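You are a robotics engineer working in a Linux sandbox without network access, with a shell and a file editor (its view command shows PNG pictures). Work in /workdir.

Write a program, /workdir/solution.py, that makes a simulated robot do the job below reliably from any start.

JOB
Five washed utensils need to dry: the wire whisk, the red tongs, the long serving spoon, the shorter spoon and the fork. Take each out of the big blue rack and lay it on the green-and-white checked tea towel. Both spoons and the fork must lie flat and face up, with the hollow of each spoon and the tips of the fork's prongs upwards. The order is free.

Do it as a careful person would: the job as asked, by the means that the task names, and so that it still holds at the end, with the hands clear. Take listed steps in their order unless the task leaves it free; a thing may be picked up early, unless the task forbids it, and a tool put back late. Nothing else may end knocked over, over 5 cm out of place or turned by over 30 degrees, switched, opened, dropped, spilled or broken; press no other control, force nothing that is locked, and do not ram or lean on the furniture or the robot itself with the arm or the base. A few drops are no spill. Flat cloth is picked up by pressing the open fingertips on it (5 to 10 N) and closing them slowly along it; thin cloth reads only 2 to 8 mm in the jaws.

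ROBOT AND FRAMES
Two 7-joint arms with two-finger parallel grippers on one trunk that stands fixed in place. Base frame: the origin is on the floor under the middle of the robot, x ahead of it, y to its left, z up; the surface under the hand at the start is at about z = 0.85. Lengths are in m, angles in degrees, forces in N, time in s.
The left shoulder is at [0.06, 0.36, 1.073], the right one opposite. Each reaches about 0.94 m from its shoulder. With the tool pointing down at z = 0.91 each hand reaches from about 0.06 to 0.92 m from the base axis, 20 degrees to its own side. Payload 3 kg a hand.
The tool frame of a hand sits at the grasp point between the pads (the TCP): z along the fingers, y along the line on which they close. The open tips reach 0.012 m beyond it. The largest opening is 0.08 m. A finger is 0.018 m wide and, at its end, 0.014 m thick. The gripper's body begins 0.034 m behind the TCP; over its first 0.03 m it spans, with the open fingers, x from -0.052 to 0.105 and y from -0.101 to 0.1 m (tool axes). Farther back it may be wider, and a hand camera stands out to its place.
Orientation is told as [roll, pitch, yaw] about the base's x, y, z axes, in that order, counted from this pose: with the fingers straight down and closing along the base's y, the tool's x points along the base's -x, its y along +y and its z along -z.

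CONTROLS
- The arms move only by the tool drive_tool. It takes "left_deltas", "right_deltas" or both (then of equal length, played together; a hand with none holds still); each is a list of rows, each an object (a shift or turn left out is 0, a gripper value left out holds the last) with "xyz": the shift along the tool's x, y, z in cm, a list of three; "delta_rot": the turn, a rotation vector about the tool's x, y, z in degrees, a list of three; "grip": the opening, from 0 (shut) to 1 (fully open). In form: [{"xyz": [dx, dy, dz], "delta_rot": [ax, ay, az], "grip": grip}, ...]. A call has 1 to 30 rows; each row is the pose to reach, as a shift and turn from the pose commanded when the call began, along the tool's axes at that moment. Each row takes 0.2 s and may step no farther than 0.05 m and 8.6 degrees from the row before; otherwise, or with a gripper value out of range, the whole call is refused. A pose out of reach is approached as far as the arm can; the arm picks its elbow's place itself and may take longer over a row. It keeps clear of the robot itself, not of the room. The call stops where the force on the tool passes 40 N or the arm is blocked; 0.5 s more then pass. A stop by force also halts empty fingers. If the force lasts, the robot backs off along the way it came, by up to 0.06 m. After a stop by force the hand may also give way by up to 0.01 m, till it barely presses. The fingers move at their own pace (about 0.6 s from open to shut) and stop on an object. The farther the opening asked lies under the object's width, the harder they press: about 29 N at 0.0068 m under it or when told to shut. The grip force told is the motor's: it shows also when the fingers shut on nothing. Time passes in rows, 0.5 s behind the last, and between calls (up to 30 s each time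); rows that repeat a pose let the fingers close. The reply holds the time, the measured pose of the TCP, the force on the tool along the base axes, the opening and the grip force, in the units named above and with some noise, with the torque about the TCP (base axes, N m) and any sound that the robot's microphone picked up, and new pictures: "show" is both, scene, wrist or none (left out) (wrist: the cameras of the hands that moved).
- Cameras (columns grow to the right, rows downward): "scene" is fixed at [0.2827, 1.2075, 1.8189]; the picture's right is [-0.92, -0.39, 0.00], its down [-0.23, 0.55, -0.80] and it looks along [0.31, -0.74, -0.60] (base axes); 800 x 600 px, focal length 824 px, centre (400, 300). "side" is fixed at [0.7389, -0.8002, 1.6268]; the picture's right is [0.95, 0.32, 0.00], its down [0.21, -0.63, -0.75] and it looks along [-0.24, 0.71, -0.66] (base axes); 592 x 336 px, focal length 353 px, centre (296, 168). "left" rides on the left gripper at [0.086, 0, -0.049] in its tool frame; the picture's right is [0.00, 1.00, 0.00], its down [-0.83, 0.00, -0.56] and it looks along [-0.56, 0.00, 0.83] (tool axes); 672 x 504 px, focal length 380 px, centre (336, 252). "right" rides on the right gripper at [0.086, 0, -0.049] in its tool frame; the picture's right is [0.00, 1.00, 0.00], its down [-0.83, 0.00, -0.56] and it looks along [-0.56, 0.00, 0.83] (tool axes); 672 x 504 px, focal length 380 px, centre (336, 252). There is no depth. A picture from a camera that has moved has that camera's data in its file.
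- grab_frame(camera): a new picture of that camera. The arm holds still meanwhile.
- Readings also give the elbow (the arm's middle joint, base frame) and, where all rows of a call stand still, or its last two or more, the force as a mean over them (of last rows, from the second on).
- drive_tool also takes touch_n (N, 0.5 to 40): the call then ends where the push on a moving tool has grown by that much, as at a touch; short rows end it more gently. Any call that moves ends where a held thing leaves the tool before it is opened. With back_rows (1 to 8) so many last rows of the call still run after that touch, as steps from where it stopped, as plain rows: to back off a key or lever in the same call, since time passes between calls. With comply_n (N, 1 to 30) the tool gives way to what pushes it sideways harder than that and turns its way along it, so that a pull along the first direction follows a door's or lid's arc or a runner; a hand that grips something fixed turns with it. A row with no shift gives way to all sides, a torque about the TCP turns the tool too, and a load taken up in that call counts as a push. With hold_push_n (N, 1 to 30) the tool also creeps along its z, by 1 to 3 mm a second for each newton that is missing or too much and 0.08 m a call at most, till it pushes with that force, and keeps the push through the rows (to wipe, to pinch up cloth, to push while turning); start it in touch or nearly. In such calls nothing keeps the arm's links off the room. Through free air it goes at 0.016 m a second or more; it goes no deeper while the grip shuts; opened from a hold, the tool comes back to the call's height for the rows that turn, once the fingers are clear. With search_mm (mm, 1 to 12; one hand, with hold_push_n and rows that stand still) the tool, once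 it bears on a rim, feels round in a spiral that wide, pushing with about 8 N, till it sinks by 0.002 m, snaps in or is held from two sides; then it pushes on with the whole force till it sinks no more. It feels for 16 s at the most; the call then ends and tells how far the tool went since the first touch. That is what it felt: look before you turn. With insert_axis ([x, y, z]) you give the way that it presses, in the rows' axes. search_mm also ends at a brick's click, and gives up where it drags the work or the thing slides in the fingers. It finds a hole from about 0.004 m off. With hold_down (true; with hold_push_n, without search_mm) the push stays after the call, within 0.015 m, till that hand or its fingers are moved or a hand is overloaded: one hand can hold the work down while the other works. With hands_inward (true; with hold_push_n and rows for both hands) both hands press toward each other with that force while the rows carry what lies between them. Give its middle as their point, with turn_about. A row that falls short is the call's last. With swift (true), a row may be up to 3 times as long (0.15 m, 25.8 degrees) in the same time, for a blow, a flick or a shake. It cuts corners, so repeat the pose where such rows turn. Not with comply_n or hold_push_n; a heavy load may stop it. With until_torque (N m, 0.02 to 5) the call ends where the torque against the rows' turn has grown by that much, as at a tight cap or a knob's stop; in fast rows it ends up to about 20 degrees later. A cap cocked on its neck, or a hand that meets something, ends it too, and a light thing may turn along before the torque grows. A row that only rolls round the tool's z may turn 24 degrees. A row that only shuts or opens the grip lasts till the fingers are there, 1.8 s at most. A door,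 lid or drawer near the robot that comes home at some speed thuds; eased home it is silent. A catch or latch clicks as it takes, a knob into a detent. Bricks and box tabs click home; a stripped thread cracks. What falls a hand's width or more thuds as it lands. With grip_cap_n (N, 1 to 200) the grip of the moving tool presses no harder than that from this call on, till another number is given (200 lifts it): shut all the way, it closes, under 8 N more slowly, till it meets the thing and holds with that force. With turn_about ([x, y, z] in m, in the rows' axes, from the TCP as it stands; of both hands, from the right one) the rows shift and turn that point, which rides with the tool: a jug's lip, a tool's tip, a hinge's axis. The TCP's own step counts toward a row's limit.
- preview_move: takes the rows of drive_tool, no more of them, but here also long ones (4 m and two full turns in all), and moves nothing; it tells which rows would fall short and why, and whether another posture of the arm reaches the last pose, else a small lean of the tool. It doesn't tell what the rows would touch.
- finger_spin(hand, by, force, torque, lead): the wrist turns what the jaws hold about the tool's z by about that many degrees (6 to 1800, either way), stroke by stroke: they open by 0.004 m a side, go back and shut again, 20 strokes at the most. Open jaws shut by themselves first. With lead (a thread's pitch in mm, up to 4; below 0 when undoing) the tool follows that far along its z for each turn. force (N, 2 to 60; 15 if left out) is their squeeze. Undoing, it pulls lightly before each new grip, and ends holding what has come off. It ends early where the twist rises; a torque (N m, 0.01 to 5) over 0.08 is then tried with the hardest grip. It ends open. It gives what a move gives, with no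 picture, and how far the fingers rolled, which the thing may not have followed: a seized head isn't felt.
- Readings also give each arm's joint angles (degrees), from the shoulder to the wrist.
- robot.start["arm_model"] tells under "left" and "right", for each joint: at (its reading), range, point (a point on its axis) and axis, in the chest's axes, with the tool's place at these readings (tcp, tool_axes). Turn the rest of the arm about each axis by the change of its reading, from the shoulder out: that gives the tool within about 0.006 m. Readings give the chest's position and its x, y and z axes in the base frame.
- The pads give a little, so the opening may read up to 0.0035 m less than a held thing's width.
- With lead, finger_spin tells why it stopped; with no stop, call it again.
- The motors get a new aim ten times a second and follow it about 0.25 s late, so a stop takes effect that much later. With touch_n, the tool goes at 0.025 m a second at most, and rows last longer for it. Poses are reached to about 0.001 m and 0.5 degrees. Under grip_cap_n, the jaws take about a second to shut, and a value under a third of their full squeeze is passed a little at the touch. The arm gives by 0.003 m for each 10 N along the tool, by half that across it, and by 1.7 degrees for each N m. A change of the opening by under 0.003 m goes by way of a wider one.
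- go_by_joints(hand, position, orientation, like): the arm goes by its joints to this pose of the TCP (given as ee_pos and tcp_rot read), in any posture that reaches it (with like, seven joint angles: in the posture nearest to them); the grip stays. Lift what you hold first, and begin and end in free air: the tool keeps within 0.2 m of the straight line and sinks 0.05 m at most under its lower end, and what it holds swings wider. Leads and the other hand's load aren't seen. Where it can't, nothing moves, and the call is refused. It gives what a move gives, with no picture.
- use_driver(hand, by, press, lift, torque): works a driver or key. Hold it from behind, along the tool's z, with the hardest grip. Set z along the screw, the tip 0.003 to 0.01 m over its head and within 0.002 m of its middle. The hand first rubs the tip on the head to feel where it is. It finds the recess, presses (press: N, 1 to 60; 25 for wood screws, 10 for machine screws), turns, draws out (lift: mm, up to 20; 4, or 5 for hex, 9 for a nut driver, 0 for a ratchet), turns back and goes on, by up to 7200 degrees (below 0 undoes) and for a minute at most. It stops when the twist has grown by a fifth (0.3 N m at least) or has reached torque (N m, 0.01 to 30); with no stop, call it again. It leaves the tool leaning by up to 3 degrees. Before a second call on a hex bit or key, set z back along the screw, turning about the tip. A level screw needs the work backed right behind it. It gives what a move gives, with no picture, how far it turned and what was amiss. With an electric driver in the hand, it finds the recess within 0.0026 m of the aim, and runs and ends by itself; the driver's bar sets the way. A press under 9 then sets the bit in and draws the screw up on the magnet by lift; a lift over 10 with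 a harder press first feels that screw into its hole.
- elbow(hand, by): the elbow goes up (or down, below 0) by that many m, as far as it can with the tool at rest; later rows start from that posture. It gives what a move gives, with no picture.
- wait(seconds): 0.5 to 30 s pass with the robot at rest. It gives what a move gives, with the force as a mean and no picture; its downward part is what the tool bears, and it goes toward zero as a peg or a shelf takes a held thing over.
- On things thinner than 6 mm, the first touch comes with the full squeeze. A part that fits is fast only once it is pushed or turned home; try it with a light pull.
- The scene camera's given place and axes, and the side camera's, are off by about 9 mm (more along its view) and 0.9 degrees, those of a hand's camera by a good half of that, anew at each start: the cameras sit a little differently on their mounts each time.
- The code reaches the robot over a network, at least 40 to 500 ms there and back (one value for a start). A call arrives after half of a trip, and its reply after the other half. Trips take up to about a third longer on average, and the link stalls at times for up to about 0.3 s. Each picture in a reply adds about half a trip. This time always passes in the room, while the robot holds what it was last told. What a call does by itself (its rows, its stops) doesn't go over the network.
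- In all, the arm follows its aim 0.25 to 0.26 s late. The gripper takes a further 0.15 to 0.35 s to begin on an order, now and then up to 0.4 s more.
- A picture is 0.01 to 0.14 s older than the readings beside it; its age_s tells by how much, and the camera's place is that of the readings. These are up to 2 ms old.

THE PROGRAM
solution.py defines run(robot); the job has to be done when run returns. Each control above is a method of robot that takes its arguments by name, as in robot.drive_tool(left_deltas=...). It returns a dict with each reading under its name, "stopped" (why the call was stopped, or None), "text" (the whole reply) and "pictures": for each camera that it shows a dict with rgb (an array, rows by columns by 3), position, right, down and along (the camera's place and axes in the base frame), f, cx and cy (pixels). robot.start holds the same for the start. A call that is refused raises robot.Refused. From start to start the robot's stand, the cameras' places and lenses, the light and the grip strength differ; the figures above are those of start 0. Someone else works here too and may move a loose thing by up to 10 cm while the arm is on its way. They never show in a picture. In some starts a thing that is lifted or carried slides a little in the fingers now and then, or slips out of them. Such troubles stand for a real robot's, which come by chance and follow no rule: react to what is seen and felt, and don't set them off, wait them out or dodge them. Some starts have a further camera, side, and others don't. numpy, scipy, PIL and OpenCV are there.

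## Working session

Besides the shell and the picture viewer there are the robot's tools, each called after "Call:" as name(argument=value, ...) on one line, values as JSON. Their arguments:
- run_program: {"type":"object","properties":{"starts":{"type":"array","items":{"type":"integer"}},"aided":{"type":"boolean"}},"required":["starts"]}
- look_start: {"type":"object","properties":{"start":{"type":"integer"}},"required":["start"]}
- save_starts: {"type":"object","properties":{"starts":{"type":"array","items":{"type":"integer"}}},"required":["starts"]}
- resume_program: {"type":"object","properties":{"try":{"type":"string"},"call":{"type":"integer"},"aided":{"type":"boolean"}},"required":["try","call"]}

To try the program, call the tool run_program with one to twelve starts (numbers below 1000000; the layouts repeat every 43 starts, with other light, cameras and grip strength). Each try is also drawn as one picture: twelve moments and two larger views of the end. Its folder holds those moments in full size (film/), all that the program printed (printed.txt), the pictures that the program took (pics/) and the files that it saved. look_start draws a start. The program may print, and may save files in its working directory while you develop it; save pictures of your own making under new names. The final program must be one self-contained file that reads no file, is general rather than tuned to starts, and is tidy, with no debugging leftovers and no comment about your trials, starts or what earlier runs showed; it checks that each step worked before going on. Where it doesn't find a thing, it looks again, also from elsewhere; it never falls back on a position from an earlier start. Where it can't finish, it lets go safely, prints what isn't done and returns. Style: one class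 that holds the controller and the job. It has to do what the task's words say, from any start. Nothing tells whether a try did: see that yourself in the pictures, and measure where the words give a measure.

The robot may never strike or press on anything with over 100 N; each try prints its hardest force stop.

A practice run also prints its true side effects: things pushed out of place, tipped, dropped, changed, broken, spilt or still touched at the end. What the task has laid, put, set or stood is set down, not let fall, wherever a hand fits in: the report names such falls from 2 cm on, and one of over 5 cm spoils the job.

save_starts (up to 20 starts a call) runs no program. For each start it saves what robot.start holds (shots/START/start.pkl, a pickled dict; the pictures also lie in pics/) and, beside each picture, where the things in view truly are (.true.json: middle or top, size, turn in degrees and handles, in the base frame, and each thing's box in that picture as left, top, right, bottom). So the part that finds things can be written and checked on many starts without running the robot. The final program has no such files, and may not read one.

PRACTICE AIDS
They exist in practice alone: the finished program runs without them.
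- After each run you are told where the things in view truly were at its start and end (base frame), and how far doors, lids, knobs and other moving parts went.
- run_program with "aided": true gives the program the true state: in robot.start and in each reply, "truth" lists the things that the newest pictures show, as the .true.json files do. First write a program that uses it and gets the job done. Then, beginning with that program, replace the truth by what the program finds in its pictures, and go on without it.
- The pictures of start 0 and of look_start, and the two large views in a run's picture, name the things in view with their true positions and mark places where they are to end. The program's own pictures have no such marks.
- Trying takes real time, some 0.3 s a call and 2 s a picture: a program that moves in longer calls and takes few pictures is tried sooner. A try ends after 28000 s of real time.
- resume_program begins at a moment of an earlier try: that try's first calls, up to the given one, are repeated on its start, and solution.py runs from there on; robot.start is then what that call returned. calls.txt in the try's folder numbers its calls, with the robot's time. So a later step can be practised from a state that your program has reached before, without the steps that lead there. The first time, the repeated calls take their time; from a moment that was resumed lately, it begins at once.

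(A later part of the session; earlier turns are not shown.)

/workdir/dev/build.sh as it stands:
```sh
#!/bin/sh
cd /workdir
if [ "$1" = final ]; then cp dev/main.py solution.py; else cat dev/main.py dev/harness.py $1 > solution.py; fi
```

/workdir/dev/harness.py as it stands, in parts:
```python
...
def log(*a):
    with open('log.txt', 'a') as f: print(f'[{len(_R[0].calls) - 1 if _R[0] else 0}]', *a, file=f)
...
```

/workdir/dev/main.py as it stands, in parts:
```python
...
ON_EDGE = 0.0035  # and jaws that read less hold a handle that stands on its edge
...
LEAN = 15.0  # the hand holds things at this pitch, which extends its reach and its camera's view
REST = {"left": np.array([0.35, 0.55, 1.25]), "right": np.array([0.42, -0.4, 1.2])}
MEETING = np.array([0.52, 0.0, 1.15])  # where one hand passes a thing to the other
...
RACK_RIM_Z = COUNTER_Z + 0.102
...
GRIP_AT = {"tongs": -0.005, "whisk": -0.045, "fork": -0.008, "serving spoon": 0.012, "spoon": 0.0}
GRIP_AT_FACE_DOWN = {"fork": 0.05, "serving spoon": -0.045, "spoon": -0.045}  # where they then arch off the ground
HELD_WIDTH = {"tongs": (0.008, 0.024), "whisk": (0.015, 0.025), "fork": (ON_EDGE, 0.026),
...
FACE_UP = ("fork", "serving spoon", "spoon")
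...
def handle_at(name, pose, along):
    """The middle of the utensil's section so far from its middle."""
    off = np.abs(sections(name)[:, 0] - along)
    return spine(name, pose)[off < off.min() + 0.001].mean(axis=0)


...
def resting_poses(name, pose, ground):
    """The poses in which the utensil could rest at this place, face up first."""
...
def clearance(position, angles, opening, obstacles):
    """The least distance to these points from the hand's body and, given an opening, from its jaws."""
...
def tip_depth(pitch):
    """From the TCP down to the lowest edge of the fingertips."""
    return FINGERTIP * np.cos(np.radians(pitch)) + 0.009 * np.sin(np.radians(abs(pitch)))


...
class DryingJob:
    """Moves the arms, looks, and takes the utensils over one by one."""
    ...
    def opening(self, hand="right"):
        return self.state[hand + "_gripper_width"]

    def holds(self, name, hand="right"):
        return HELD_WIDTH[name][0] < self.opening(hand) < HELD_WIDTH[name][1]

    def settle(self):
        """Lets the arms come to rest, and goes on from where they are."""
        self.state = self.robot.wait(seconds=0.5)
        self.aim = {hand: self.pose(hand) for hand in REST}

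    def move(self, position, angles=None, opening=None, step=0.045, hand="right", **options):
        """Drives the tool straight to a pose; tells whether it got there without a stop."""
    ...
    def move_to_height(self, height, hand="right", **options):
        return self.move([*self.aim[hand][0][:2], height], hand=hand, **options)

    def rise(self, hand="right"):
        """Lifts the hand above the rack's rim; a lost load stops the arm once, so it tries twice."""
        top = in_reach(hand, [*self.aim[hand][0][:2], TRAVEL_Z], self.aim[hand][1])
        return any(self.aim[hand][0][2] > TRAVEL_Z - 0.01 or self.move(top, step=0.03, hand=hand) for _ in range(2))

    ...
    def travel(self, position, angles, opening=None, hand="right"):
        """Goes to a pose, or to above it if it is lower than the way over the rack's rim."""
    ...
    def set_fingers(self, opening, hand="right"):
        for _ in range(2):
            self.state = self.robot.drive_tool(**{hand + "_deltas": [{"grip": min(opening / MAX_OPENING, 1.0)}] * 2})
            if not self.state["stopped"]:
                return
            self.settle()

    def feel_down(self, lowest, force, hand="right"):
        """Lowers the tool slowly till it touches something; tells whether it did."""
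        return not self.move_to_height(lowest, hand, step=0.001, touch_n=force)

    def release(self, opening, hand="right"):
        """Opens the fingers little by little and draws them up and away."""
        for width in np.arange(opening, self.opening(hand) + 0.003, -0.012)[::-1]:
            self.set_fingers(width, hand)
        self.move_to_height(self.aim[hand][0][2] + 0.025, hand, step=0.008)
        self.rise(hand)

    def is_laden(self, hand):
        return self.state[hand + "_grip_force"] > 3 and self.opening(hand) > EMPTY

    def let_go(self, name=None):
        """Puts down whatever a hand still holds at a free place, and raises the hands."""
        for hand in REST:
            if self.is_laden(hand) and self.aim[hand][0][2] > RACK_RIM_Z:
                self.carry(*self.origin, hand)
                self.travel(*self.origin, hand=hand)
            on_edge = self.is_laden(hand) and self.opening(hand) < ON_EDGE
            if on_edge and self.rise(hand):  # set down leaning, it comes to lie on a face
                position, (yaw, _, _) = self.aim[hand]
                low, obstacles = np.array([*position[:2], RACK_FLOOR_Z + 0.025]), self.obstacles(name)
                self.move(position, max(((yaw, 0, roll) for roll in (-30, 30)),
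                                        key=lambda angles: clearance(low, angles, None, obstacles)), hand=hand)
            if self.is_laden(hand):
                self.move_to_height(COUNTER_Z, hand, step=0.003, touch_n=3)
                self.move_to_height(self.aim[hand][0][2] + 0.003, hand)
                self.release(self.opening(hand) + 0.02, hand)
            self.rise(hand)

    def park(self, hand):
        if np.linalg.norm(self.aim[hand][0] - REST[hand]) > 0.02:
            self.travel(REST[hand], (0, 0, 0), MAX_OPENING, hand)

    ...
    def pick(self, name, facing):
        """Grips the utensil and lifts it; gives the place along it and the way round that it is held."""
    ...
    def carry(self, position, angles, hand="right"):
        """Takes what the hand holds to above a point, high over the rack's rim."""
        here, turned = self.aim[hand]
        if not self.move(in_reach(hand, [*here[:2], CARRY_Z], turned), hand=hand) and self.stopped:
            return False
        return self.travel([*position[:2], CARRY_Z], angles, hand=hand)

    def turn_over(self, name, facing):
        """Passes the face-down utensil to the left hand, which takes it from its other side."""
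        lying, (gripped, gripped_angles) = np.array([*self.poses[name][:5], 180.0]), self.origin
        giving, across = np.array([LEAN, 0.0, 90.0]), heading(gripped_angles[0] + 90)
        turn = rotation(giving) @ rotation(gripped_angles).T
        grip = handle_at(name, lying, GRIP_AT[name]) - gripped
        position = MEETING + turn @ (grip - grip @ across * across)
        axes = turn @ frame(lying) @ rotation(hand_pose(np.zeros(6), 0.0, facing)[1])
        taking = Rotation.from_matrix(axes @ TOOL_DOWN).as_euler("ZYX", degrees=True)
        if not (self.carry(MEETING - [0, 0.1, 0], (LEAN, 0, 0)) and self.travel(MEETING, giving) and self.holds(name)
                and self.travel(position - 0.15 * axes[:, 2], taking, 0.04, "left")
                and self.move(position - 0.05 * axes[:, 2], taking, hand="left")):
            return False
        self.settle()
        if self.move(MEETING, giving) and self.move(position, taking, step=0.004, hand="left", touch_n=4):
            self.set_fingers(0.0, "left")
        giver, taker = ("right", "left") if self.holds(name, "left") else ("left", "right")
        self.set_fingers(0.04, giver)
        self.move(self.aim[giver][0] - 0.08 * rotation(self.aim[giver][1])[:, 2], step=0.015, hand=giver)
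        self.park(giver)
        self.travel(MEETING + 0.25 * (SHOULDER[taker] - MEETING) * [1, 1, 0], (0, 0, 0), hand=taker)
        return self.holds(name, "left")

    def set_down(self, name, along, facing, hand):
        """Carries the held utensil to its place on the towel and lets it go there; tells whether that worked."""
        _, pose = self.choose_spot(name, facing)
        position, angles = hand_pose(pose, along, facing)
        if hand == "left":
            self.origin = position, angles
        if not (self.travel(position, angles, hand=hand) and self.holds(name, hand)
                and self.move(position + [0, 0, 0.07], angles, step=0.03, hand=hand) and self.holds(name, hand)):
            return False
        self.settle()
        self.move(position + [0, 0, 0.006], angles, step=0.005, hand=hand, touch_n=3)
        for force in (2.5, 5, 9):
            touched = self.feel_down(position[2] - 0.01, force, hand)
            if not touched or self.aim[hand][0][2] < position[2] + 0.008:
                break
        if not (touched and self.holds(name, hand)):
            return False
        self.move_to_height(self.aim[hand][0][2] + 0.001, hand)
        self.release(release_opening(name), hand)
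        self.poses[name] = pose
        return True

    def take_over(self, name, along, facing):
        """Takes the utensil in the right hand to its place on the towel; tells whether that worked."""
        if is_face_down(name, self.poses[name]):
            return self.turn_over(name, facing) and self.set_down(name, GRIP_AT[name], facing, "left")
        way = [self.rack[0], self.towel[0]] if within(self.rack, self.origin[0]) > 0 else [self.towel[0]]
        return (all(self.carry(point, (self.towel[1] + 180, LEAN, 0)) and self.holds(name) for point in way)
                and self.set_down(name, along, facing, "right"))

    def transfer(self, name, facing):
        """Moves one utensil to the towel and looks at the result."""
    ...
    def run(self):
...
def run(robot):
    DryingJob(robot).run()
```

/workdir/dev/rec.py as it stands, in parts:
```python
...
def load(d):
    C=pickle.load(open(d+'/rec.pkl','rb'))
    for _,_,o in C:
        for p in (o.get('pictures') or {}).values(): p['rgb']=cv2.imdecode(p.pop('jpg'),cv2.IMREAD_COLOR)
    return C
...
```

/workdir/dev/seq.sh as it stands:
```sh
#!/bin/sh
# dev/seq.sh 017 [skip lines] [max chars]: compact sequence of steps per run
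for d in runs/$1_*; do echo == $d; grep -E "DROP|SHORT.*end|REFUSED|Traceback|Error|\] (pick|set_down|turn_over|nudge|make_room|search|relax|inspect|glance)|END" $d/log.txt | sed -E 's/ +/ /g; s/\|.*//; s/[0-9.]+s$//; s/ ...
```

```bash
cd /workdir; cat > /tmp/h.py <<'E'
import sys; sys.path.insert(0,'dev')
from main import *
np.set_printoptions(precision=1,suppress=True,linewidth=200)
for n in FACE_UP:
    r=resting_poses(n,np.zeros(6),0.0)[1]; xs=np.arange(-0.09,0.081,0.01)
    print(n,r[2:]); print(' x ',xs*1000); print(' z ',np.array([handle_at(n,r,x)[2]*1000 for x in xs]))
E
python3 /tmp/h.py; cat dev/exp4.py; grep -h "turn_over" runs/*/log.txt | cut -c1-80 | sed 's/^\[[0-9]*\] //' | cut -d'z' -f1 | sort | uniq -c; python3 - <<'E'
import pickle,glob
for d in sorted(glob.glob('runs/022*')+glob.glob('runs/015*')+glob.glob('runs/017*')):
    C=pickle.load(open(d+'/rec.pkl','rb')); print(d,max(o.get('right_grip_force',0) for _,_,o in C),max(o.get('left_grip_force',0) for _,_,o in C),end='; ')
E
```

```text
fork [  0.   0.  -5. 180.]
 x  [-90. -80. -70. -60. -50. -40. -30. -20. -10.  -0.  10.  20.  30.  40.  50.  60.  70.  80.]
 z  [ 2.4  3.2  3.4  3.   2.6  2.2  1.9  1.5  1.5  1.6  2.1  4.   6.9 10.3 14.1 16.3 14.6 11.8]
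serving spoon [  0.   0.  -6. 180.]
 x  [-90. -80. -70. -60. -50. -40. -30. -20. -10.  -0.  10.  20.  30.  40.  50.  60.  70.  80.]
 z  [5.3 4.9 4.5 4.1 3.8 3.4 3.  2.6 2.3 2.  1.7 1.4 1.1 2.4 4.2 5.9 7.8 9.7]
spoon [  0.   0.  -7. 180.]
 x  [-90. -80. -70. -60. -50. -40. -30. -20. -10.  -0.  10.  20.  30.  40.  50.  60.  70.  80.]
 z  [ 2.5  3.7  4.9  4.5  4.   3.4  2.9  2.4  1.9  1.6  1.3  1.2  2.9  5.4  8.5 10.6 12.5 14.3]

# practice: turn the spoons and the fork face down on purpose by a handover, and let the program put that right
def _run(robot):
    global is_face_down
    LIMIT[0] = 1500
    job = DryingJob(robot); transfer = job.transfer; real = is_face_down; flips = set(FACE_UP); turn_over = job.turn_over
    def flipping(name, facing):
        global is_face_down
        if name in flips:
            is_face_down = lambda n, p: n == name
        transfer(name, facing)
        is_face_down = real
    def turning(name, along, facing):
        global handle_at
        if name not in flips: return turn_over(name, along, facing)
        flips.discard(name); log('DROP (flip)', name)
        pose = job.poses[name]; handle = handle_at(name, pose, along + HANDOVER_GAP); keep = handle_at
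        handle_at = lambda *a: handle
        out = turn_over(name, along, facing); handle_at = keep
        return out
    job.transfer = flipping; job.turn_over = turning
    job.run()
      1 turn_over (fork -0.041 -1) -> False 
      1 turn_over (fork -0.041 -1) -> True 
      1 turn_over (serving spoon -0.021 -1) -> True 
      2 turn_over (serving spoon -0.021 1) -> False 
      4 turn_over (serving spoon -1) -> False 
      1 turn_over (spoon -0.033 -1) -> False 
      2 turn_over (spoon -0.033 -1) -> True 
      1 turn_over (spoon -1) -> True 
runs/015_start18 21.8 0.2; runs/015_start19 40.6 40.6; runs/017_start20 31.7 0.2; runs/017_start21 35.7 35.4; runs/017_start22 28.6 0.2; runs/022_start30 39.8 0.3; runs/022_start34 30.2 0.3; runs/022_start35 23.9 18.4; runs/022_start36 27.9 0.2; runs/022_start37 34.9 0.3; runs/022_start38 32.8 0.2; 
```

```bash
cd /workdir; python3 - <<'E'
s=open('dev/main.py').read()
def rep(a,b,n=1):
    global s
    assert s.count(a)==n,(a,s.count(a))
    s=s.replace(a,b)
rep('{"fork": 0.05, "serving spoon": -0.045, "spoon": -0.045}','{"fork": 0.05, "serving spoon": -0.035, "spoon": -0.045}')
rep('''                and self.travel(position - 0.15 * axes[:, 2], taking, 0.04, "left")
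                and self.move(position - 0.05 * axes[:, 2], taking, hand="left")):
            return False
        self.settle()
        if self.move(MEETING, giving) and self.move(position, taking, step=0.004, hand="left", touch_n=4):
            self.set_fingers(0.0, "left")
''','''                and self.travel(position - 0.15 * axes[:, 2], taking, 0.0, "left")):
            return False
        self.settle()
        self.move(MEETING, giving)
        # The shut fingers first push it back into line, as its heavy end may have sagged.
        self.move(position - tip_depth(LEAN) * axes[:, 2], taking, step=0.005, hand="left", touch_n=7)
        self.move(position - 0.025 * axes[:, 2], taking, hand="left")
        self.set_fingers(0.04, "left")
        if self.holds(name) and self.move(position, taking, step=0.004, hand="left", touch_n=4):
            self.set_fingers(0.0, "left")
''')
a=s.index('    def let_go(self'); b=s.index('    def park(self')
s=s[:a]+'''    def lower(self, height, hand):
        """Lowers the held thing till it lies, pressing a sagging end level; tells whether it has touched down."""
        for force in (2.5, 5, 9):
            touched = self.feel_down(height - 0.01, force, hand)
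            if not touched or self.aim[hand][0][2] < height + 0.008:
                break
        self.move_to_height(self.aim[hand][0][2] + 0.001, hand)
        return touched

    def let_go(self, name=None):
        """Puts down whatever a hand still holds at a free place, and raises the hands."""
        for hand in REST:
            if self.is_laden(hand):
                position, angles = self.origin
                if self.opening(hand) < ON_EDGE:  # set down leaning, it comes to lie on a face
                    position, obstacles = position + [0, 0, 0.02], self.obstacles(name)
                    angles = max(((angles[0], 0, roll) for roll in (-30, 30)),
                                 key=lambda leaning: clearance(position, leaning, None, obstacles))
                    self.rise(hand)
                if self.aim[hand][0][2] > RACK_RIM_Z:
                    self.carry(position, angles, hand)
                    self.settle()
                self.move(position + [0, 0, 0.006], step=0.005, hand=hand, touch_n=3)
            if self.is_laden(hand):
                self.lower(position[2], hand)
                self.release(self.opening(hand) + 0.02, hand)
            self.rise(hand)

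'''+s[b:]
rep('''        for force in (2.5, 5, 9):
            touched = self.feel_down(position[2] - 0.01, force, hand)
            if not touched or self.aim[hand][0][2] < position[2] + 0.008:
                break
        if not (touched and self.holds(name, hand)):
            return False
        self.move_to_height(self.aim[hand][0][2] + 0.001, hand)
''','''        if not (self.lower(position[2], hand) and self.holds(name, hand)):
            return False
''')
open('dev/main.py','w').write(s)
E
cat > dev/exp10.py <<'E'

# practice: turn the spoons and the fork face down on purpose (by a handover or a drop), and let the program put that right
def _run(robot):
    LIMIT[0] = 1300
    job = DryingJob(robot); flips = set(FACE_UP); transfer = job.transfer; rnd = np.random.default_rng(int(robot.start['right_ee_pos'][0] * 1e4))
    for n in ('tongs', 'whisk'): pass
    def flipping(name, facing):
        if name not in flips: return transfer(name, facing)
        by_hand = rnd.random() < 0.4; keep = GRIP_AT[name]
        if by_hand: GRIP_AT[name] = -0.045
        hold = job.pick(name, facing); GRIP_AT[name] = keep
        if hold:
            flips.discard(name); log('DROP', name, 'by hand' if by_hand else 'let fall')
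            if by_hand:
                pose = job.poses[name]; h = handle_at(name, pose, keep)[2]
                job.poses[name] = np.array([*pose[:2], 2 * h - pose[2], pose[3], 0, 180]); job.take_over(name, *hold)
            else:
                spot = job.rack[0] + [rnd.uniform(-0.04, 0.04), 0.08, 0]
                job.carry(spot, (15, 0, 0)); job.travel(np.array([*spot[:2], 1.15]), (15, 0, 108)); job.move_to_height(1.075); job.set_fingers(0.08); job.move_to_height(1.2); job.move(job.aim['right'][0], (0, 0, 0))
        job.let_go(name); job.park('left'); job.poses.pop(name, None)
    job.transfer = flipping
    step = job.next_step
    job.next_step = lambda tries: step({**tries, 'whisk': 99})
    job.review = lambda: (_ for _ in ()).throw(RuntimeError('end of experiment'))
    job.run()
E
dev/build.sh dev/exp10.py
```

```text
(no output)
```

Call:
run_program(starts=[35,18,36,22,30,3], aided=true)

```text
start 35: the program did not end by itself; ended at 1304 s after 553 calls; force stops 0; side effects: dessert spoon tipped; picture: runs/023_start35/film.png
truly, at the start (base frame, m): whisk middle [0.63, -0.43, 0.89], turned -90.0 degrees; checked tea towel middle [0.474, 0.05, 0.858]; tongs middle [0.575, -0.425, 0.878], turned -90.0 degrees; serving spoon middle [0.49, -0.43, 0.874], turned -90.0 degrees; spoon middle [0.42, -0.43, 0.872], turned -90.0 degrees; fork middle [0.35, -0.43, 0.874], turned -90.0 degrees; blue cup rack middle [0.49, -0.45, 0.901], turned -90.0 degrees; tumbler middle [0.79, 0.1, 0.896], turned -90.0 degrees; espresso cup middle [0.78, -0.05, 0.878], turned -110.0 degrees; mug middle [0.83, 0.252, 0.897], turned -90.0 degrees; milk pan middle [0.63, 0.49, 0.899], turned 90.0 degrees; wine glass middle [0.84, -0.16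, 0.952], turned -90.0 degrees
truly, at the end (base frame, m): whisk middle [0.63, -0.43, 0.89], turned -90.0 degrees; checked tea towel middle [0.473, 0.047, 0.855]; tongs middle [0.458, 0.128, 0.867], turned 9.0 degrees; serving spoon middle [0.444, 0.181, 0.863], turned 3.0 degrees; spoon middle [0.429, 0.16, 0.862], turned -169.0 degrees; fork middle [0.509, -0.04, 0.863], turned 6.0 degrees; blue cup rack middle [0.49, -0.45, 0.901], turned -90.0 degrees; tea-stained mug middle [0.562, 0.61, 0.897], turned 85.0 degrees; right bench drawer middle [0.418, -0.433, 0.713], slid to 0.0 (shut 0.0, open 0.4)
truly, parts that move: middle bench drawer slides from 0 (shut) to 400 (open) mm: 0 at the start, 0 to 0 on the way, 0 at the end; right bench drawer slides from 0 (shut) to 400 (open) mm: 0 at the start, 0 to 0 on the way, 0 at the end; spray bottle trigger turns from 0 (shut) to 20 (open) degrees: -0 at the start, -0 to -0 on the way, -0 at the end; left bench drawer slides from 0 (shut) to 400 (open) mm: 0 at the start, 0 to 0 on the way, 0 at the end
Traceback (most recent call last):
  File "solution.py", line 1293, in run
    try: _run(rec)
         ~~~~^^^^^
  File "solution.py", line 1325, in _run
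    job.run()
    ~~~~~~~^^
  File "solution.py", line 1217, in run
    self.work()
    ~~~~~~~~~^^
  File "solution.py", line 1267, in inner
    try: out = fn(*a, **k)
               ~~^^^^^^^^^
  File "solution.py", line 1210, in work
    self.survey()
    ~~~~~~~~~~~^^
  File "solution.py", line 826, in survey
    in_rack = self.search_rack(self.view_rack(self.rack[0], turn))
                               ~~~~~~~~~~~~~~^^^^^^^^^^^^^^^^^^^^
  File "solution.py", line 772, in view_rack
    views = [self.look(floor, [0, 0, 0.34] - 0.19 * heading(turn), turn),
             ~~~~~~~~~^^^^^^^^^^^^^^^^^^^^^^^^^^^^^^^^^^^^^^^^^^^^^^^^^^
  File "solution.py", line 735, in look
    self.travel(*viewing_pose(target, eye, yaw), MAX_OPENING)
    ~~~~~~~~~~~^^^^^^^^^^^^^^^^^^^^^^^^^^^^^^^^^^^^^^^^^^^^^^
  File "solution.py", line 656, in travel
    arrived = not self.twisted[hand] and self.move(above, angles, opening, hand=hand)
                                         ~~~~~~~~~^^^^^^^^^^^^^^^^^^^^^^^^^^^^^^^^^^^
  File "solution.py", line 609, in move
    self.state = self.robot.drive_tool(**{hand + "_deltas": rows}, **options)
                 ~~~~~~~~~~~~~~~~~~~~~^^^^^^^^^^^^^^^^^^^^^^^^^^^^^^^^^^^^^^^
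  File "solution.py", line 1258, in call
    if out.get('clock', 0) > LIMIT[0]: raise KeyboardInterrupt('practice run too long')
                                       ^^^^^^^^^^^^^^^^^^^^^^^^^^^^^^^^^^^^^^^^^^^^^^^^
KeyboardInterrupt: practice run too long

start 18: the program did not end by itself; ended at 1302 s after 491 calls; force stops 0; side effects: serving spoon tipped; serving spoon was dropped, not set down; picture: runs/023_start18/film.png
truly, at the start (base frame, m): whisk middle [0.68, -0.28, 0.89], turned -90.0 degrees; checked tea towel middle [0.524, 0.2, 0.858]; tongs middle [0.625, -0.275, 0.878], turned -90.0 degrees; serving spoon middle [0.54, -0.28, 0.874], turned -90.0 degrees; spoon middle [0.47, -0.28, 0.872], turned -90.0 degrees; fork middle [0.4, -0.28, 0.874], turned -90.0 degrees; blue cup rack middle [0.54, -0.3, 0.901], turned -90.0 degrees; saucer middle [0.875, -0.426, 0.879], turned -89.0 degrees; saucer middle [0.875, -0.425, 0.872], turned -78.0 degrees; saucer middle [0.875, -0.425, 0.866], turned -93.0 degrees; saucer middle [0.875, -0.425, 0.86], turned -75.0 degrees; right bench drawer middle [0.468, -0.283, 0.713], slid to 0.0 (shut 0.0, open 0.4); spray bottle trigger middle [1.02, -0.333, 1.075], turned to -0.0 degrees (shut 0.0, open 20.0)
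truly, at the end (base frame, m): whisk middle [0.683, -0.28, 0.89], turned -89.0 degrees; checked tea towel middle [0.523, 0.198, 0.855]; tongs middle [0.515, 0.223, 0.867], turned 8.0 degrees; serving spoon middle [0.507, 0.044, 0.909], turned 97.0 degrees; spoon middle [0.586, -0.348, 0.872], turned 144.0 degrees; fork middle [0.497, 0.067, 0.863], turned 5.0 degrees; blue cup rack middle [0.54, -0.3, 0.901], turned -90.0 degrees
truly, parts that move: right bench drawer slides from 0 (shut) to 400 (open) mm: 0 at the start, 0 to 0 on the way, 0 at the end; spray bottle trigger turns from 0 (shut) to 20 (open) degrees: -0 at the start, -0 to -0 on the way, -0 at the end; middle bench drawer slides from 0 (shut) to 400 (open) mm: 0 at the start, 0 to 0 on the way, 0 at the end
Traceback (most recent call last):
  File "solution.py", line 1293, in run
    try: _run(rec)
         ~~~~^^^^^
  File "solution.py", line 1325, in _run
    job.run()
    ~~~~~~~^^
  File "solution.py", line 1217, in run
    self.work()
    ~~~~~~~~~^^
  File "solution.py", line 1267, in inner
    try: out = fn(*a, **k)
               ~~^^^^^^^^^
  File "solution.py", line 1210, in work
    self.survey()
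    ~~~~~~~~~~~^^
  File "solution.py", line 826, in survey
    in_rack = self.search_rack(self.view_rack(self.rack[0], turn))
                               ~~~~~~~~~~~~~~^^^^^^^^^^^^^^^^^^^^
  File "solution.py", line 773, in view_rack
    self.look(floor, np.array([0, 0, 0.48]), 90 + turn)][::-1]
    ~~~~~~~~~^^^^^^^^^^^^^^^^^^^^^^^^^^^^^^^^^^^^^^^^^^
  File "solution.py", line 736, in look
    return self.picture()
           ~~~~~~~~~~~~^^
  File "solution.py", line 718, in picture
    self.settle()
    ~~~~~~~~~~~^^
  File "solution.py", line 590, in settle
    self.state = self.robot.wait(seconds=0.5)
                 ~~~~~~~~~~~~~~~^^^^^^^^^^^^^
  File "solution.py", line 1258, in call
    if out.get('clock', 0) > LIMIT[0]: raise KeyboardInterrupt('practice run too long')
                                       ^^^^^^^^^^^^^^^^^^^^^^^^^^^^^^^^^^^^^^^^^^^^^^^^
KeyboardInterrupt: practice run too long

start 36: the program ran to its end; ended at 765 s after 349 calls; force stops 0; side effects: none; picture: runs/023_start36/film.png
truly, at the start (base frame, m): whisk middle [0.63, -0.43, 0.89], turned -90.0 degrees; checked tea towel middle [0.474, 0.05, 0.858]; tongs middle [0.575, -0.425, 0.878], turned -90.0 degrees; serving spoon middle [0.49, -0.43, 0.874], turned -90.0 degrees; spoon middle [0.42, -0.43, 0.872], turned -90.0 degrees; fork middle [0.35, -0.43, 0.874], turned -90.0 degrees; blue cup rack middle [0.49, -0.45, 0.901], turned -90.0 degrees; tumbler middle [0.79, 0.1, 0.896], turned -90.0 degrees; espresso cup middle [0.78, -0.05, 0.878], turned -110.0 degrees; saucer middle [0.825, -0.576, 0.879], turned -89.0 degrees; saucer middle [0.825, -0.575, 0.872], turned -78.0 degrees; saucer middle [0.825, -0.575, 0.866], turned -93.0 degrees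; saucer middle [0.825, -0.575, 0.86], turned -75.0 degrees; right bench drawer middle [0.418, -0.433, 0.713], slid to 0.0 (shut 0.0, open 0.4); wine glass middle [0.84, -0.16, 0.952], turned -90.0 degrees
truly, at the end (base frame, m): whisk middle [0.63, -0.43, 0.89], turned -90.0 degrees; checked tea towel middle [0.473, 0.05, 0.856]; tongs middle [0.486, 0.079, 0.867], turned 7.0 degrees; serving spoon middle [0.484, -0.043, 0.862], turned 6.0 degrees; spoon middle [0.424, 0.202, 0.861], turned 11.0 degrees; fork middle [0.424, 0.161, 0.863], turned -173.0 degrees; blue cup rack middle [0.49, -0.45, 0.901], turned -90.0 degrees; tea-stained mug middle [0.562, 0.61, 0.897], turned 85.0 degrees
truly, parts that move: right bench drawer slides from 0 (shut) to 400 (open) mm: 0 at the start, 0 to 0 on the way, 0 at the end; middle bench drawer slides from 0 (shut) to 400 (open) mm: 0 at the start, 0 to 0 on the way, 0 at the end; spray bottle trigger turns from 0 (shut) to 20 (open) degrees: -0 at the start, -0 to -0 on the way, -0 at the end; left bench drawer slides from 0 (shut) to 400 (open) mm: 0 at the start, 0 to 0 on the way, 0 at the end
Stopped early: end of experiment
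Not laid on the towel: whisk

start 22: the program ran to its end; ended at 1194 s after 465 calls; force stops 0; side effects: dessert spoon was dropped, not set down; fork was dropped, not set down; picture: runs/023_start22/film.png
truly, at the start (base frame, m): whisk middle [0.63, -0.48, 0.89], turned -90.0 degrees; checked tea towel middle [0.474, 0.0, 0.858]; tongs middle [0.575, -0.475, 0.878], turned -90.0 degrees; serving spoon middle [0.49, -0.48, 0.874], turned -90.0 degrees; spoon middle [0.42, -0.48, 0.872], turned -90.0 degrees; fork middle [0.35, -0.48, 0.874], turned -90.0 degrees; blue cup rack middle [0.49, -0.5, 0.901], turned -90.0 degrees
truly, at the end (base frame, m): whisk middle [0.662, -0.43, 0.888], turned -93.0 degrees; checked tea towel middle [0.475, -0.003, 0.856]; tongs middle [0.469, 0.025, 0.867], turned 6.0 degrees; serving spoon middle [0.482, -0.097, 0.862], turned 3.0 degrees; spoon middle [0.611, -0.338, 0.882], turned -145.0 degrees; fork middle [0.515, -0.136, 0.862], turned -174.0 degrees; blue cup rack middle [0.49, -0.5, 0.901], turned -90.0 degrees; tea-stained mug middle [0.562, 0.56, 0.897], turned 85.0 degrees
truly, parts that move: middle bench drawer slides from 0 (shut) to 400 (open) mm: 0 at the start, 0 to 0 on the way, 0 at the end; right bench drawer slides from 0 (shut) to 400 (open) mm: 0 at the start, 0 to 0 on the way, 0 at the end
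Stopped early: end of experiment
Not laid on the towel: whisk, spoon

start 30: the program ran to its end; ended at 648 s after 298 calls; force stops 0; side effects: none; picture: runs/023_start30/film.png
truly, at the start (base frame, m): whisk middle [0.63, -0.33, 0.89], turned -90.0 degrees; checked tea towel middle [0.474, 0.15, 0.858]; tongs middle [0.575, -0.325, 0.878], turned -90.0 degrees; serving spoon middle [0.49, -0.33, 0.874], turned -90.0 degrees; spoon middle [0.42, -0.33, 0.872], turned -90.0 degrees; fork middle [0.35, -0.33, 0.874], turned -90.0 degrees; blue cup rack middle [0.49, -0.35, 0.901], turned -90.0 degrees; tumbler middle [0.79, 0.2, 0.896], turned -90.0 degrees; mug middle [0.83, 0.352, 0.897], turned -90.0 degrees; milk pan middle [0.63, 0.59, 0.899], turned 90.0 degrees; espresso cup middle [0.78, 0.05, 0.878], turned -110.0 degrees
truly, at the end (base frame, m): whisk middle [0.646, -0.33, 0.888], turned -90.0 degrees; checked tea towel middle [0.473, 0.157, 0.855]; tongs middle [0.461, 0.192, 0.867], turned 4.0 degrees; serving spoon middle [0.452, 0.299, 0.862], turned 3.0 degrees; spoon middle [0.444, 0.055, 0.86], turned -175.0 degrees; fork middle [0.428, 0.261, 0.863], turned -174.0 degrees; blue cup rack middle [0.49, -0.35, 0.901], turned -90.0 degrees; tea-stained mug middle [0.562, 0.71, 0.897], turned 85.0 degrees
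truly, parts that move: middle bench drawer slides from 0 (shut) to 400 (open) mm: 0 at the start, 0 to 0 on the way, 0 at the end; spray bottle trigger turns from 0 (shut) to 20 (open) degrees: -0 at the start, -0 to -0 on the way, -0 at the end
Stopped early: end of experiment
Not laid on the towel: whisk

start 3: the program ran to its end; ended at 1139 s after 457 calls; force stops 0; side effects: dessert spoon tipped; picture: runs/023_start3/film.png
truly, at the start (base frame, m): whisk middle [0.68, -0.28, 0.89], turned -90.0 degrees; checked tea towel middle [0.524, 0.2, 0.858]; tongs middle [0.625, -0.275, 0.878], turned -90.0 degrees; serving spoon middle [0.54, -0.28, 0.874], turned -90.0 degrees; spoon middle [0.47, -0.28, 0.872], turned -90.0 degrees; fork middle [0.4, -0.28, 0.874], turned -90.0 degrees; blue cup rack middle [0.54, -0.3, 0.901], turned -90.0 degrees; tumbler middle [0.84, 0.25, 0.896], turned -90.0 degrees; espresso cup middle [0.83, 0.1, 0.878], turned -110.0 degrees; mug middle [0.88, 0.402, 0.897], turned -90.0 degrees; wine glass middle [0.89, -0.01, 0.952], turned -90.0 degrees; milk pan middle [0.68, 0.64, 0.899], turned 90.0 degrees; middle bench drawer middle [0.468, 0.21, 0.713], slid to 0.0 (shut 0.0, open 0.4)
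truly, at the end (base frame, m): whisk middle [0.702, -0.288, 0.888], turned -93.0 degrees; checked tea towel middle [0.522, 0.203, 0.855]; tongs middle [0.521, 0.23, 0.867], turned 7.0 degrees; serving spoon middle [0.543, 0.106, 0.862], turned 5.0 degrees; spoon middle [0.478, 0.362, 0.862], turned -158.0 degrees; fork middle [0.574, 0.067, 0.863], turned -173.0 degrees; blue cup rack middle [0.54, -0.3, 0.901], turned -90.0 degrees
truly, parts that move: middle bench drawer slides from 0 (shut) to 400 (open) mm: 0 at the start, 0 to 0 on the way, 0 at the end; right bench drawer slides from 0 (shut) to 400 (open) mm: 0 at the start, 0 to 0 on the way, 0 at the end
Stopped early: end of experiment
Not laid on the towel: whisk, spoon
```

```bash
cd /workdir; dev/seq.sh 023 4 2600
```

```text
== runs/023_start18
57 search tongs:1.15 fork:0.93 SV:0.98 whisk:0.96 spoon:0.96 ;66 insp tongs waiting ;78 pick tongs 1 -0.03 1 w126 ;95 set tongs right True;98 glance tongs done ;110 pick fork 1 -0.045 1 w089 ;110 DROP fork by hand;125 turn_over fork 1 True w795 ;135 set fork left True;136 SHORT row 14 row 14: joint 2, 7 at its end; short by 0.022 m and 7.0 deg;141 relax left None w795 ;148 search fork:0.54 SV:0.99 whisk:0.95 spoon:0.98 ;154 search fork:0.83 ;163 insp fork waiting ;176 pick fork 1 0.05 1 w237 ;191 turn_over fork 1 True w799 ;201 set fork left True;202 SHORT row 14 row 14: joint 2, 7 at its end; short by 0.022 m and 7.0 deg;207 relax left None w799 ;211 glance fork done ;224 pick SV -1 -0.045 -1 w140 ;224 DROP SV by hand;238 turn_over SV -1 False w000 ;244 search SV:0.49 whisk:0.97 spoon:0.97 ;250 search SV:0.68 ;259 insp SV LOST ;261 SHORT row 19 row 19: joint 2, 4 at its end; short by 0.018 m and 7.0 deg;270 insp SV LOST ;276 search SV:0.43 ;282 search SV:0.55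 ;291 insp SV LOST ;301 insp SV LOST ;315 pick spoon -1 None w000 ;321 search SV:0.42 whisk:0.94 spoon:0.94 ;330 insp spoon waiting ;336 search SV:0.68 ;345 insp SV LOST ;347 SHORT row 18 row 18: joint 3, 4, 7 at its end; short by 0.016 m and 7.0 ;354 SHORT row 19 row 19: joint 2, 4 at its end; short by 0.003 m and 2.0 deg;357 insp SV LOST ;363 search SV:0.44 ;369 search SV:0.56 ;378 insp SV LOST ;388 insp SV LOST ;392 pick spoon -1 None w797 ;399 search SV:0.43 whisk:0.96 spoon:0.95 ;408 insp spoon waiting ;414 search SV:0.68 ;423 insp SV LOST ;425 SHORT row 18 row 18: joint 2, 4, 7 at its end; short by 0.011 m and 5.0 ;435 insp SV LOST ;441 search SV:0.46 ;447 search SV:0.58 ;456 insp SV LOST ;466 insp SV LOST ;478 pick spoon -1 0 -1 w059 ;478 DROP spoon let fall;491 END clock 1301.3 cpu 270 {'tongs': 0, 'fork': 1, 'SV': 160, 'whisk': 0, 'spoon': 14};

== runs/023_start22
70 pick fork 1 None w002 ;76 search fork:0.83 SV:0.93 whisk:0.91 spoon:0.89 ;85 insp fork waiting ;97 pick fork 1 -0.008 1 w071 ;97 DROP fork let fall;110 search fork:0.88 SV:0.80 whisk:0.92 spoon:0.90 ;119 insp fork waiting ;131 pick SV 1 0.012 1 w090 ;131 DROP SV let fall;144 search fork:0.82 SV:0.70 whisk:0.92 spoon:0.88 ;153 insp fork waiting ;164 insp SV waiting ;168 pick SV 1 None w795 ;175 search fork:0.82 SV:0.71 whisk:0.89 spoon:0.89 ;184 insp fork waiting ;195 insp SV waiting ;199 pick SV 1 None w795 ;206 search fork:0.82 SV:0.70 whisk:0.92 spoon:0.88 ;215 insp fork waiting ;226 insp SV waiting ;239 pick spoon -1 0 -1 w071 ;239 DROP spoon let fall;252 search fork:0.82 SV:0.77 whisk:0.84 spoon:0.89 ;262 insp spoon waiting ;271 insp fork waiting ;282 insp SV waiting ;286 pick SV 1 None w801 ;293 search fork:0.83 SV:0.76 whisk:0.84 spoon:0.85 ;303 insp spoon waiting ;312 insp fork waiting ;323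 insp SV waiting ;335 pick SV 1 0.024 1 w082 ;349 set SV right True;352 glance SV done ;359 nudge fork 0.075 False None w000 ;366 search fork:0.97 whisk:0.85 spoon:0.74 ;375 insp fork waiting ;386 insp spoon waiting ;398 pick fork -1 -0.008 -1 w069 ;412 set fork right True;415 glance fork done ;423 nudge spoon 0.035 True None w001 ;430 search whisk:0.83 spoon:0.82 ;440 insp spoon waiting ;447 nudge spoon 0.055 False None w001 ;454 search whisk:0.84 spoon:0.88 ;464 insp spoon waiting ;464 Traceback most recent call last:; job.review = lambda: _ for _ in .throwRuntimeError'end of experiment'; job.review = lambda: _ for _ in .throwRuntimeError'end of experiment';RuntimeError: end of experiment;465 END clock 1194.2 cpu 277 {'tongs': 1, 'fork': 2, 'SV': 2, 'whisk': 36, 'spoon': 16};

== runs/023_start3
70 pick fork -1 -0.008 -1 w072 ;70 DROP fork let fall;83 search fork:0.89 SV:0.92 whisk:0.94 spoon:0.94 ;93 insp fork waiting ;105 pick fork -1 -0.008 -1 w074 ;119 set fork right True;122 glance fork done ;134 pick SV 1 0.012 1 w089 ;134 DROP SV let fall;147 search SV:0.74 whisk:0.96 spoon:0.92 ;157 insp SV waiting ;169 pick SV 1 0.024 1 w084 ;183 set SV right True;186 glance SV done ;199 pick spoon -1 -0.045 -1 w099 ;199 DROP spoon by hand;214 turn_over spoon -1 True w802 ;224 set spoon left True;225 SHORT row 12 row 12: joint 2, 7 at its end; short by 0.013 m and 8.0 deg;230 relax left None w802 ;237 search whisk:0.90 spoon:0.56 ;243 search spoon:0.89 ;253 insp spoon waiting ;259 SHORT row 4 row 4: joint 7 at its end; short by 0.004 m and 0.0 degrees;260 nudge spoon 0.015 False None w000 ;268 search whisk:0.88 spoon:0.50 ;274 search spoon:0.84 ;285 insp spoon waiting ;297 pick spoon -1 None w000 ;304 search whisk:0.88 spoon:0.53 ;310 search spoon:0.74 ;321 insp spoon waiting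 ;331 pick spoon -1 None w000 ;338 search whisk:0.91 spoon:0.52 ;344 search spoon:0.81 ;355 insp spoon waiting ;365 pick spoon -1 None w001 ;372 search whisk:0.89 spoon:0.60 ;378 search spoon:0.85 ;389 insp spoon waiting ;401 pick fork 1 -0.008 -1 w070 ;412 make_room fork None w274 ;418 search fork:1.11 whisk:0.90 ;427 insp fork waiting ;439 pick fork -1 -0.008 -1 w073 ;453 set fork right True;456 glance fork done ;456 Traceback most recent call last:; job.review = lambda: _ for _ in .throwRuntimeError'end of experiment'; job.review = lambda: _ for _ in .throwRuntimeError'end of experiment';RuntimeError: end of experiment;457 END clock 1138.9 cpu 194 {'tongs': 0, 'fork': 0, 'SV': 1, 'whisk': 36, 'spoon': 177};

== runs/023_start30
70 pick fork -1 -0.008 -1 w069 ;70 DROP fork let fall;83 search fork:0.94 SV:0.92 whisk:1.00 spoon:0.97 ;93 insp fork waiting ;103 pick fork -1 -0.008 -1 w067 ;117 set fork right True;120 glance fork done ;132 pick SV 1 0.012 1 w081 ;132 DROP SV let fall;145 search SV:0.71 whisk:0.97 spoon:0.90 ;155 insp SV waiting ;167 pick SV 1 0.024 1 w077 ;181 set SV right True;184 glance SV done ;197 pick spoon -1 -0.045 -1 w093 ;197 DROP spoon by hand;212 turn_over spoon -1 True w798 ;222 set spoon left True;223 SHORT row 14 row 14: joint 2, 7 at its end; short by 0.019 m and 6.0 deg;228 relax left None w798 ;235 search whisk:0.94 ;241 search spoon:0.79 ;250 insp spoon waiting ;262 pick spoon -1 -0.045 -1 w097 ;277 turn_over spoon -1 True w800 ;287 set spoon left True;288 SHORT row 14 row 14: joint 2, 7 at its end; short by 0.017 m and 6.0 deg;293 relax left None w800 ;297 glance spoon done ;297 Traceback most recent call last:; job.review = lambda: _ for _ in .throwRuntimeError'end of experiment'; job.review = lambda: _ for _ in .throwRuntimeError'end of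 experiment';RuntimeError: end of experiment;298 END clock 647.6 cpu 100 {'tongs': 0, 'fork': 1, 'SV': 3, 'whisk': 36, 'spoon': 4};

== runs/023_start35
70 pick fork 1 -0.045 1 w090 ;70 DROP fork by hand;85 turn_over fork 1 True w798 ;95 set fork left True;96 SHORT row 14 row 14: joint 2, 7 at its end; short by 0.004 m and 1.0 deg;101 relax left None w798 ;108 search fork:0.48 SV:1.00 whisk:0.86 spoon:0.96 ;114 search fork:0.98 ;123 insp fork waiting ;136 pick fork 1 0.05 1 w239 ;151 turn_over fork 1 True w801 ;161 set fork left True;162 SHORT row 15 row 15: joint 2, 7 at its end; short by 0.017 m and 5.0 deg;167 relax left None w801 ;171 glance fork done ;183 pick SV 1 -0.045 1 w136 ;183 DROP SV by hand;196 turn_over SV 1 False w020 ;207 search SV:0.91 whisk:0.87 spoon:0.96 ;216 insp SV waiting ;228 pick SV 1 0.012 1 w086 ;248 search SV:0.80 whisk:0.88 spoon:0.95 ;257 insp SV waiting ;269 pick SV 1 -0.035 1 w120 ;284 turn_over SV 1 True w800 ;294 set SV left True;295 SHORT row 13 row 13: joint 2, 7 at its end; short by 0.018 m and 8.0 deg;300 relax left None w800 ;304 glance SV done ;318 pick spoon -1 None w000 ;324 search whisk:0.87 spoon:1.00 ;333 insp spoon waiting ;346 pick spoon -1 -0.045 -1 w102 ;346 DROP spoon by hand;361 turn_over spoon -1 True w798 ;371 set spoon left True;372 SHORT row 13 row 13: joint 2, 7 at its end; short by 0.012 m and 5.0 deg;377 relax left None w798 ;384 search whisk:0.89 spoon:0.60 ;390 search spoon:0.86 ;399 insp spoon waiting ;406 nudge spoon 0.015 False None w000 ;414 search whisk:0.86 spoon:0.65 ;420 search spoon:0.89 ;430 insp spoon waiting ;437 nudge spoon 0.025 False None w000 ;444 search whisk:0.83 spoon:0.46 ;450 search spoon:0.86 ;459 insp spoon waiting ;466 nudge spoon 0.025 False None w000 ;474 search whisk:0.88 spoon:0.63 ;480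 search spoon:0.86 ;490 insp spoon waiting ;497 pick spoon -1 None w199 ;504 search whisk:0.85 spoon:0.46 ;510 search spoon:0.77 ;520 insp spoon waiting ;524 pick SV 1 None w798 ;525 make_room SV None w798 ;531 search SV:0.55 whisk:0.85 ;537 search SV:0.91 ;546 insp SV done ;551 nudge spoon 0.025 True None w000 ;553 END clock 1303.6 cpu 232 {'tongs': 0, 'fork': 2, 'SV': 1, 'whisk': 0, 'spoon': 177};

== runs/023_start36
72 pick fork -1 None w001 ;78 search fork:0.80 SV:0.92 whisk:0.86 spoon:0.87 ;87 insp fork waiting ;100 pick fork -1 -0.045 -1 w089 ;100 DROP fork by hand;115 turn_over fork -1 True w801 ;125 set fork left True;126 SHORT row 14 row 14: joint 2, 7 at its end; short by 0.019 m and 8.0 deg;131 relax left None w801 ;138 search fork:0.44 SV:0.91 whisk:0.83 spoon:0.87 ;144 search fork:0.85 ;153 insp fork waiting ;165 pick fork -1 0.05 -1 w237 ;180 turn_over fork -1 True w797 ;190 set fork left True;191 SHORT row 14 row 14: joint 2, 7 at its end; short by 0.02 m and 8.0 degr;196 relax left None w797 ;200 glance fork done ;212 pick SV 1 0.012 1 w083 ;212 DROP SV let fall;225 search SV:0.78 whisk:0.86 spoon:0.88 ;235 insp SV waiting ;239 pick SV 1 None w798 ;246 search SV:0.76 whisk:0.83 spoon:0.87 ;256 insp SV waiting ;268 pick SV 1 0.024 1 w080 ;282 set SV right True;285 glance SV done ;297 pick spoon 1 0 1 w061 ;297 DROP spoon let fall;310 search whisk:0.87 spoon:0.72 ;319 insp spoon waiting ;331 pick spoon 1 0.012 1 w053 ;345 set spoon right True;348 glance spoon done ;348 Traceback most recent call last:; job.review = lambda: _ for _ in .throwRuntimeError'end of experiment'; job.review = lambda: _ for _ in .throwRuntimeError'end of experiment';RuntimeError: end of experiment;349 END clock 765.2 cpu 145 {'tongs': 0, 'fork': 3, 'SV': 3, 'whisk': 0, 'spoon': 2};
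```

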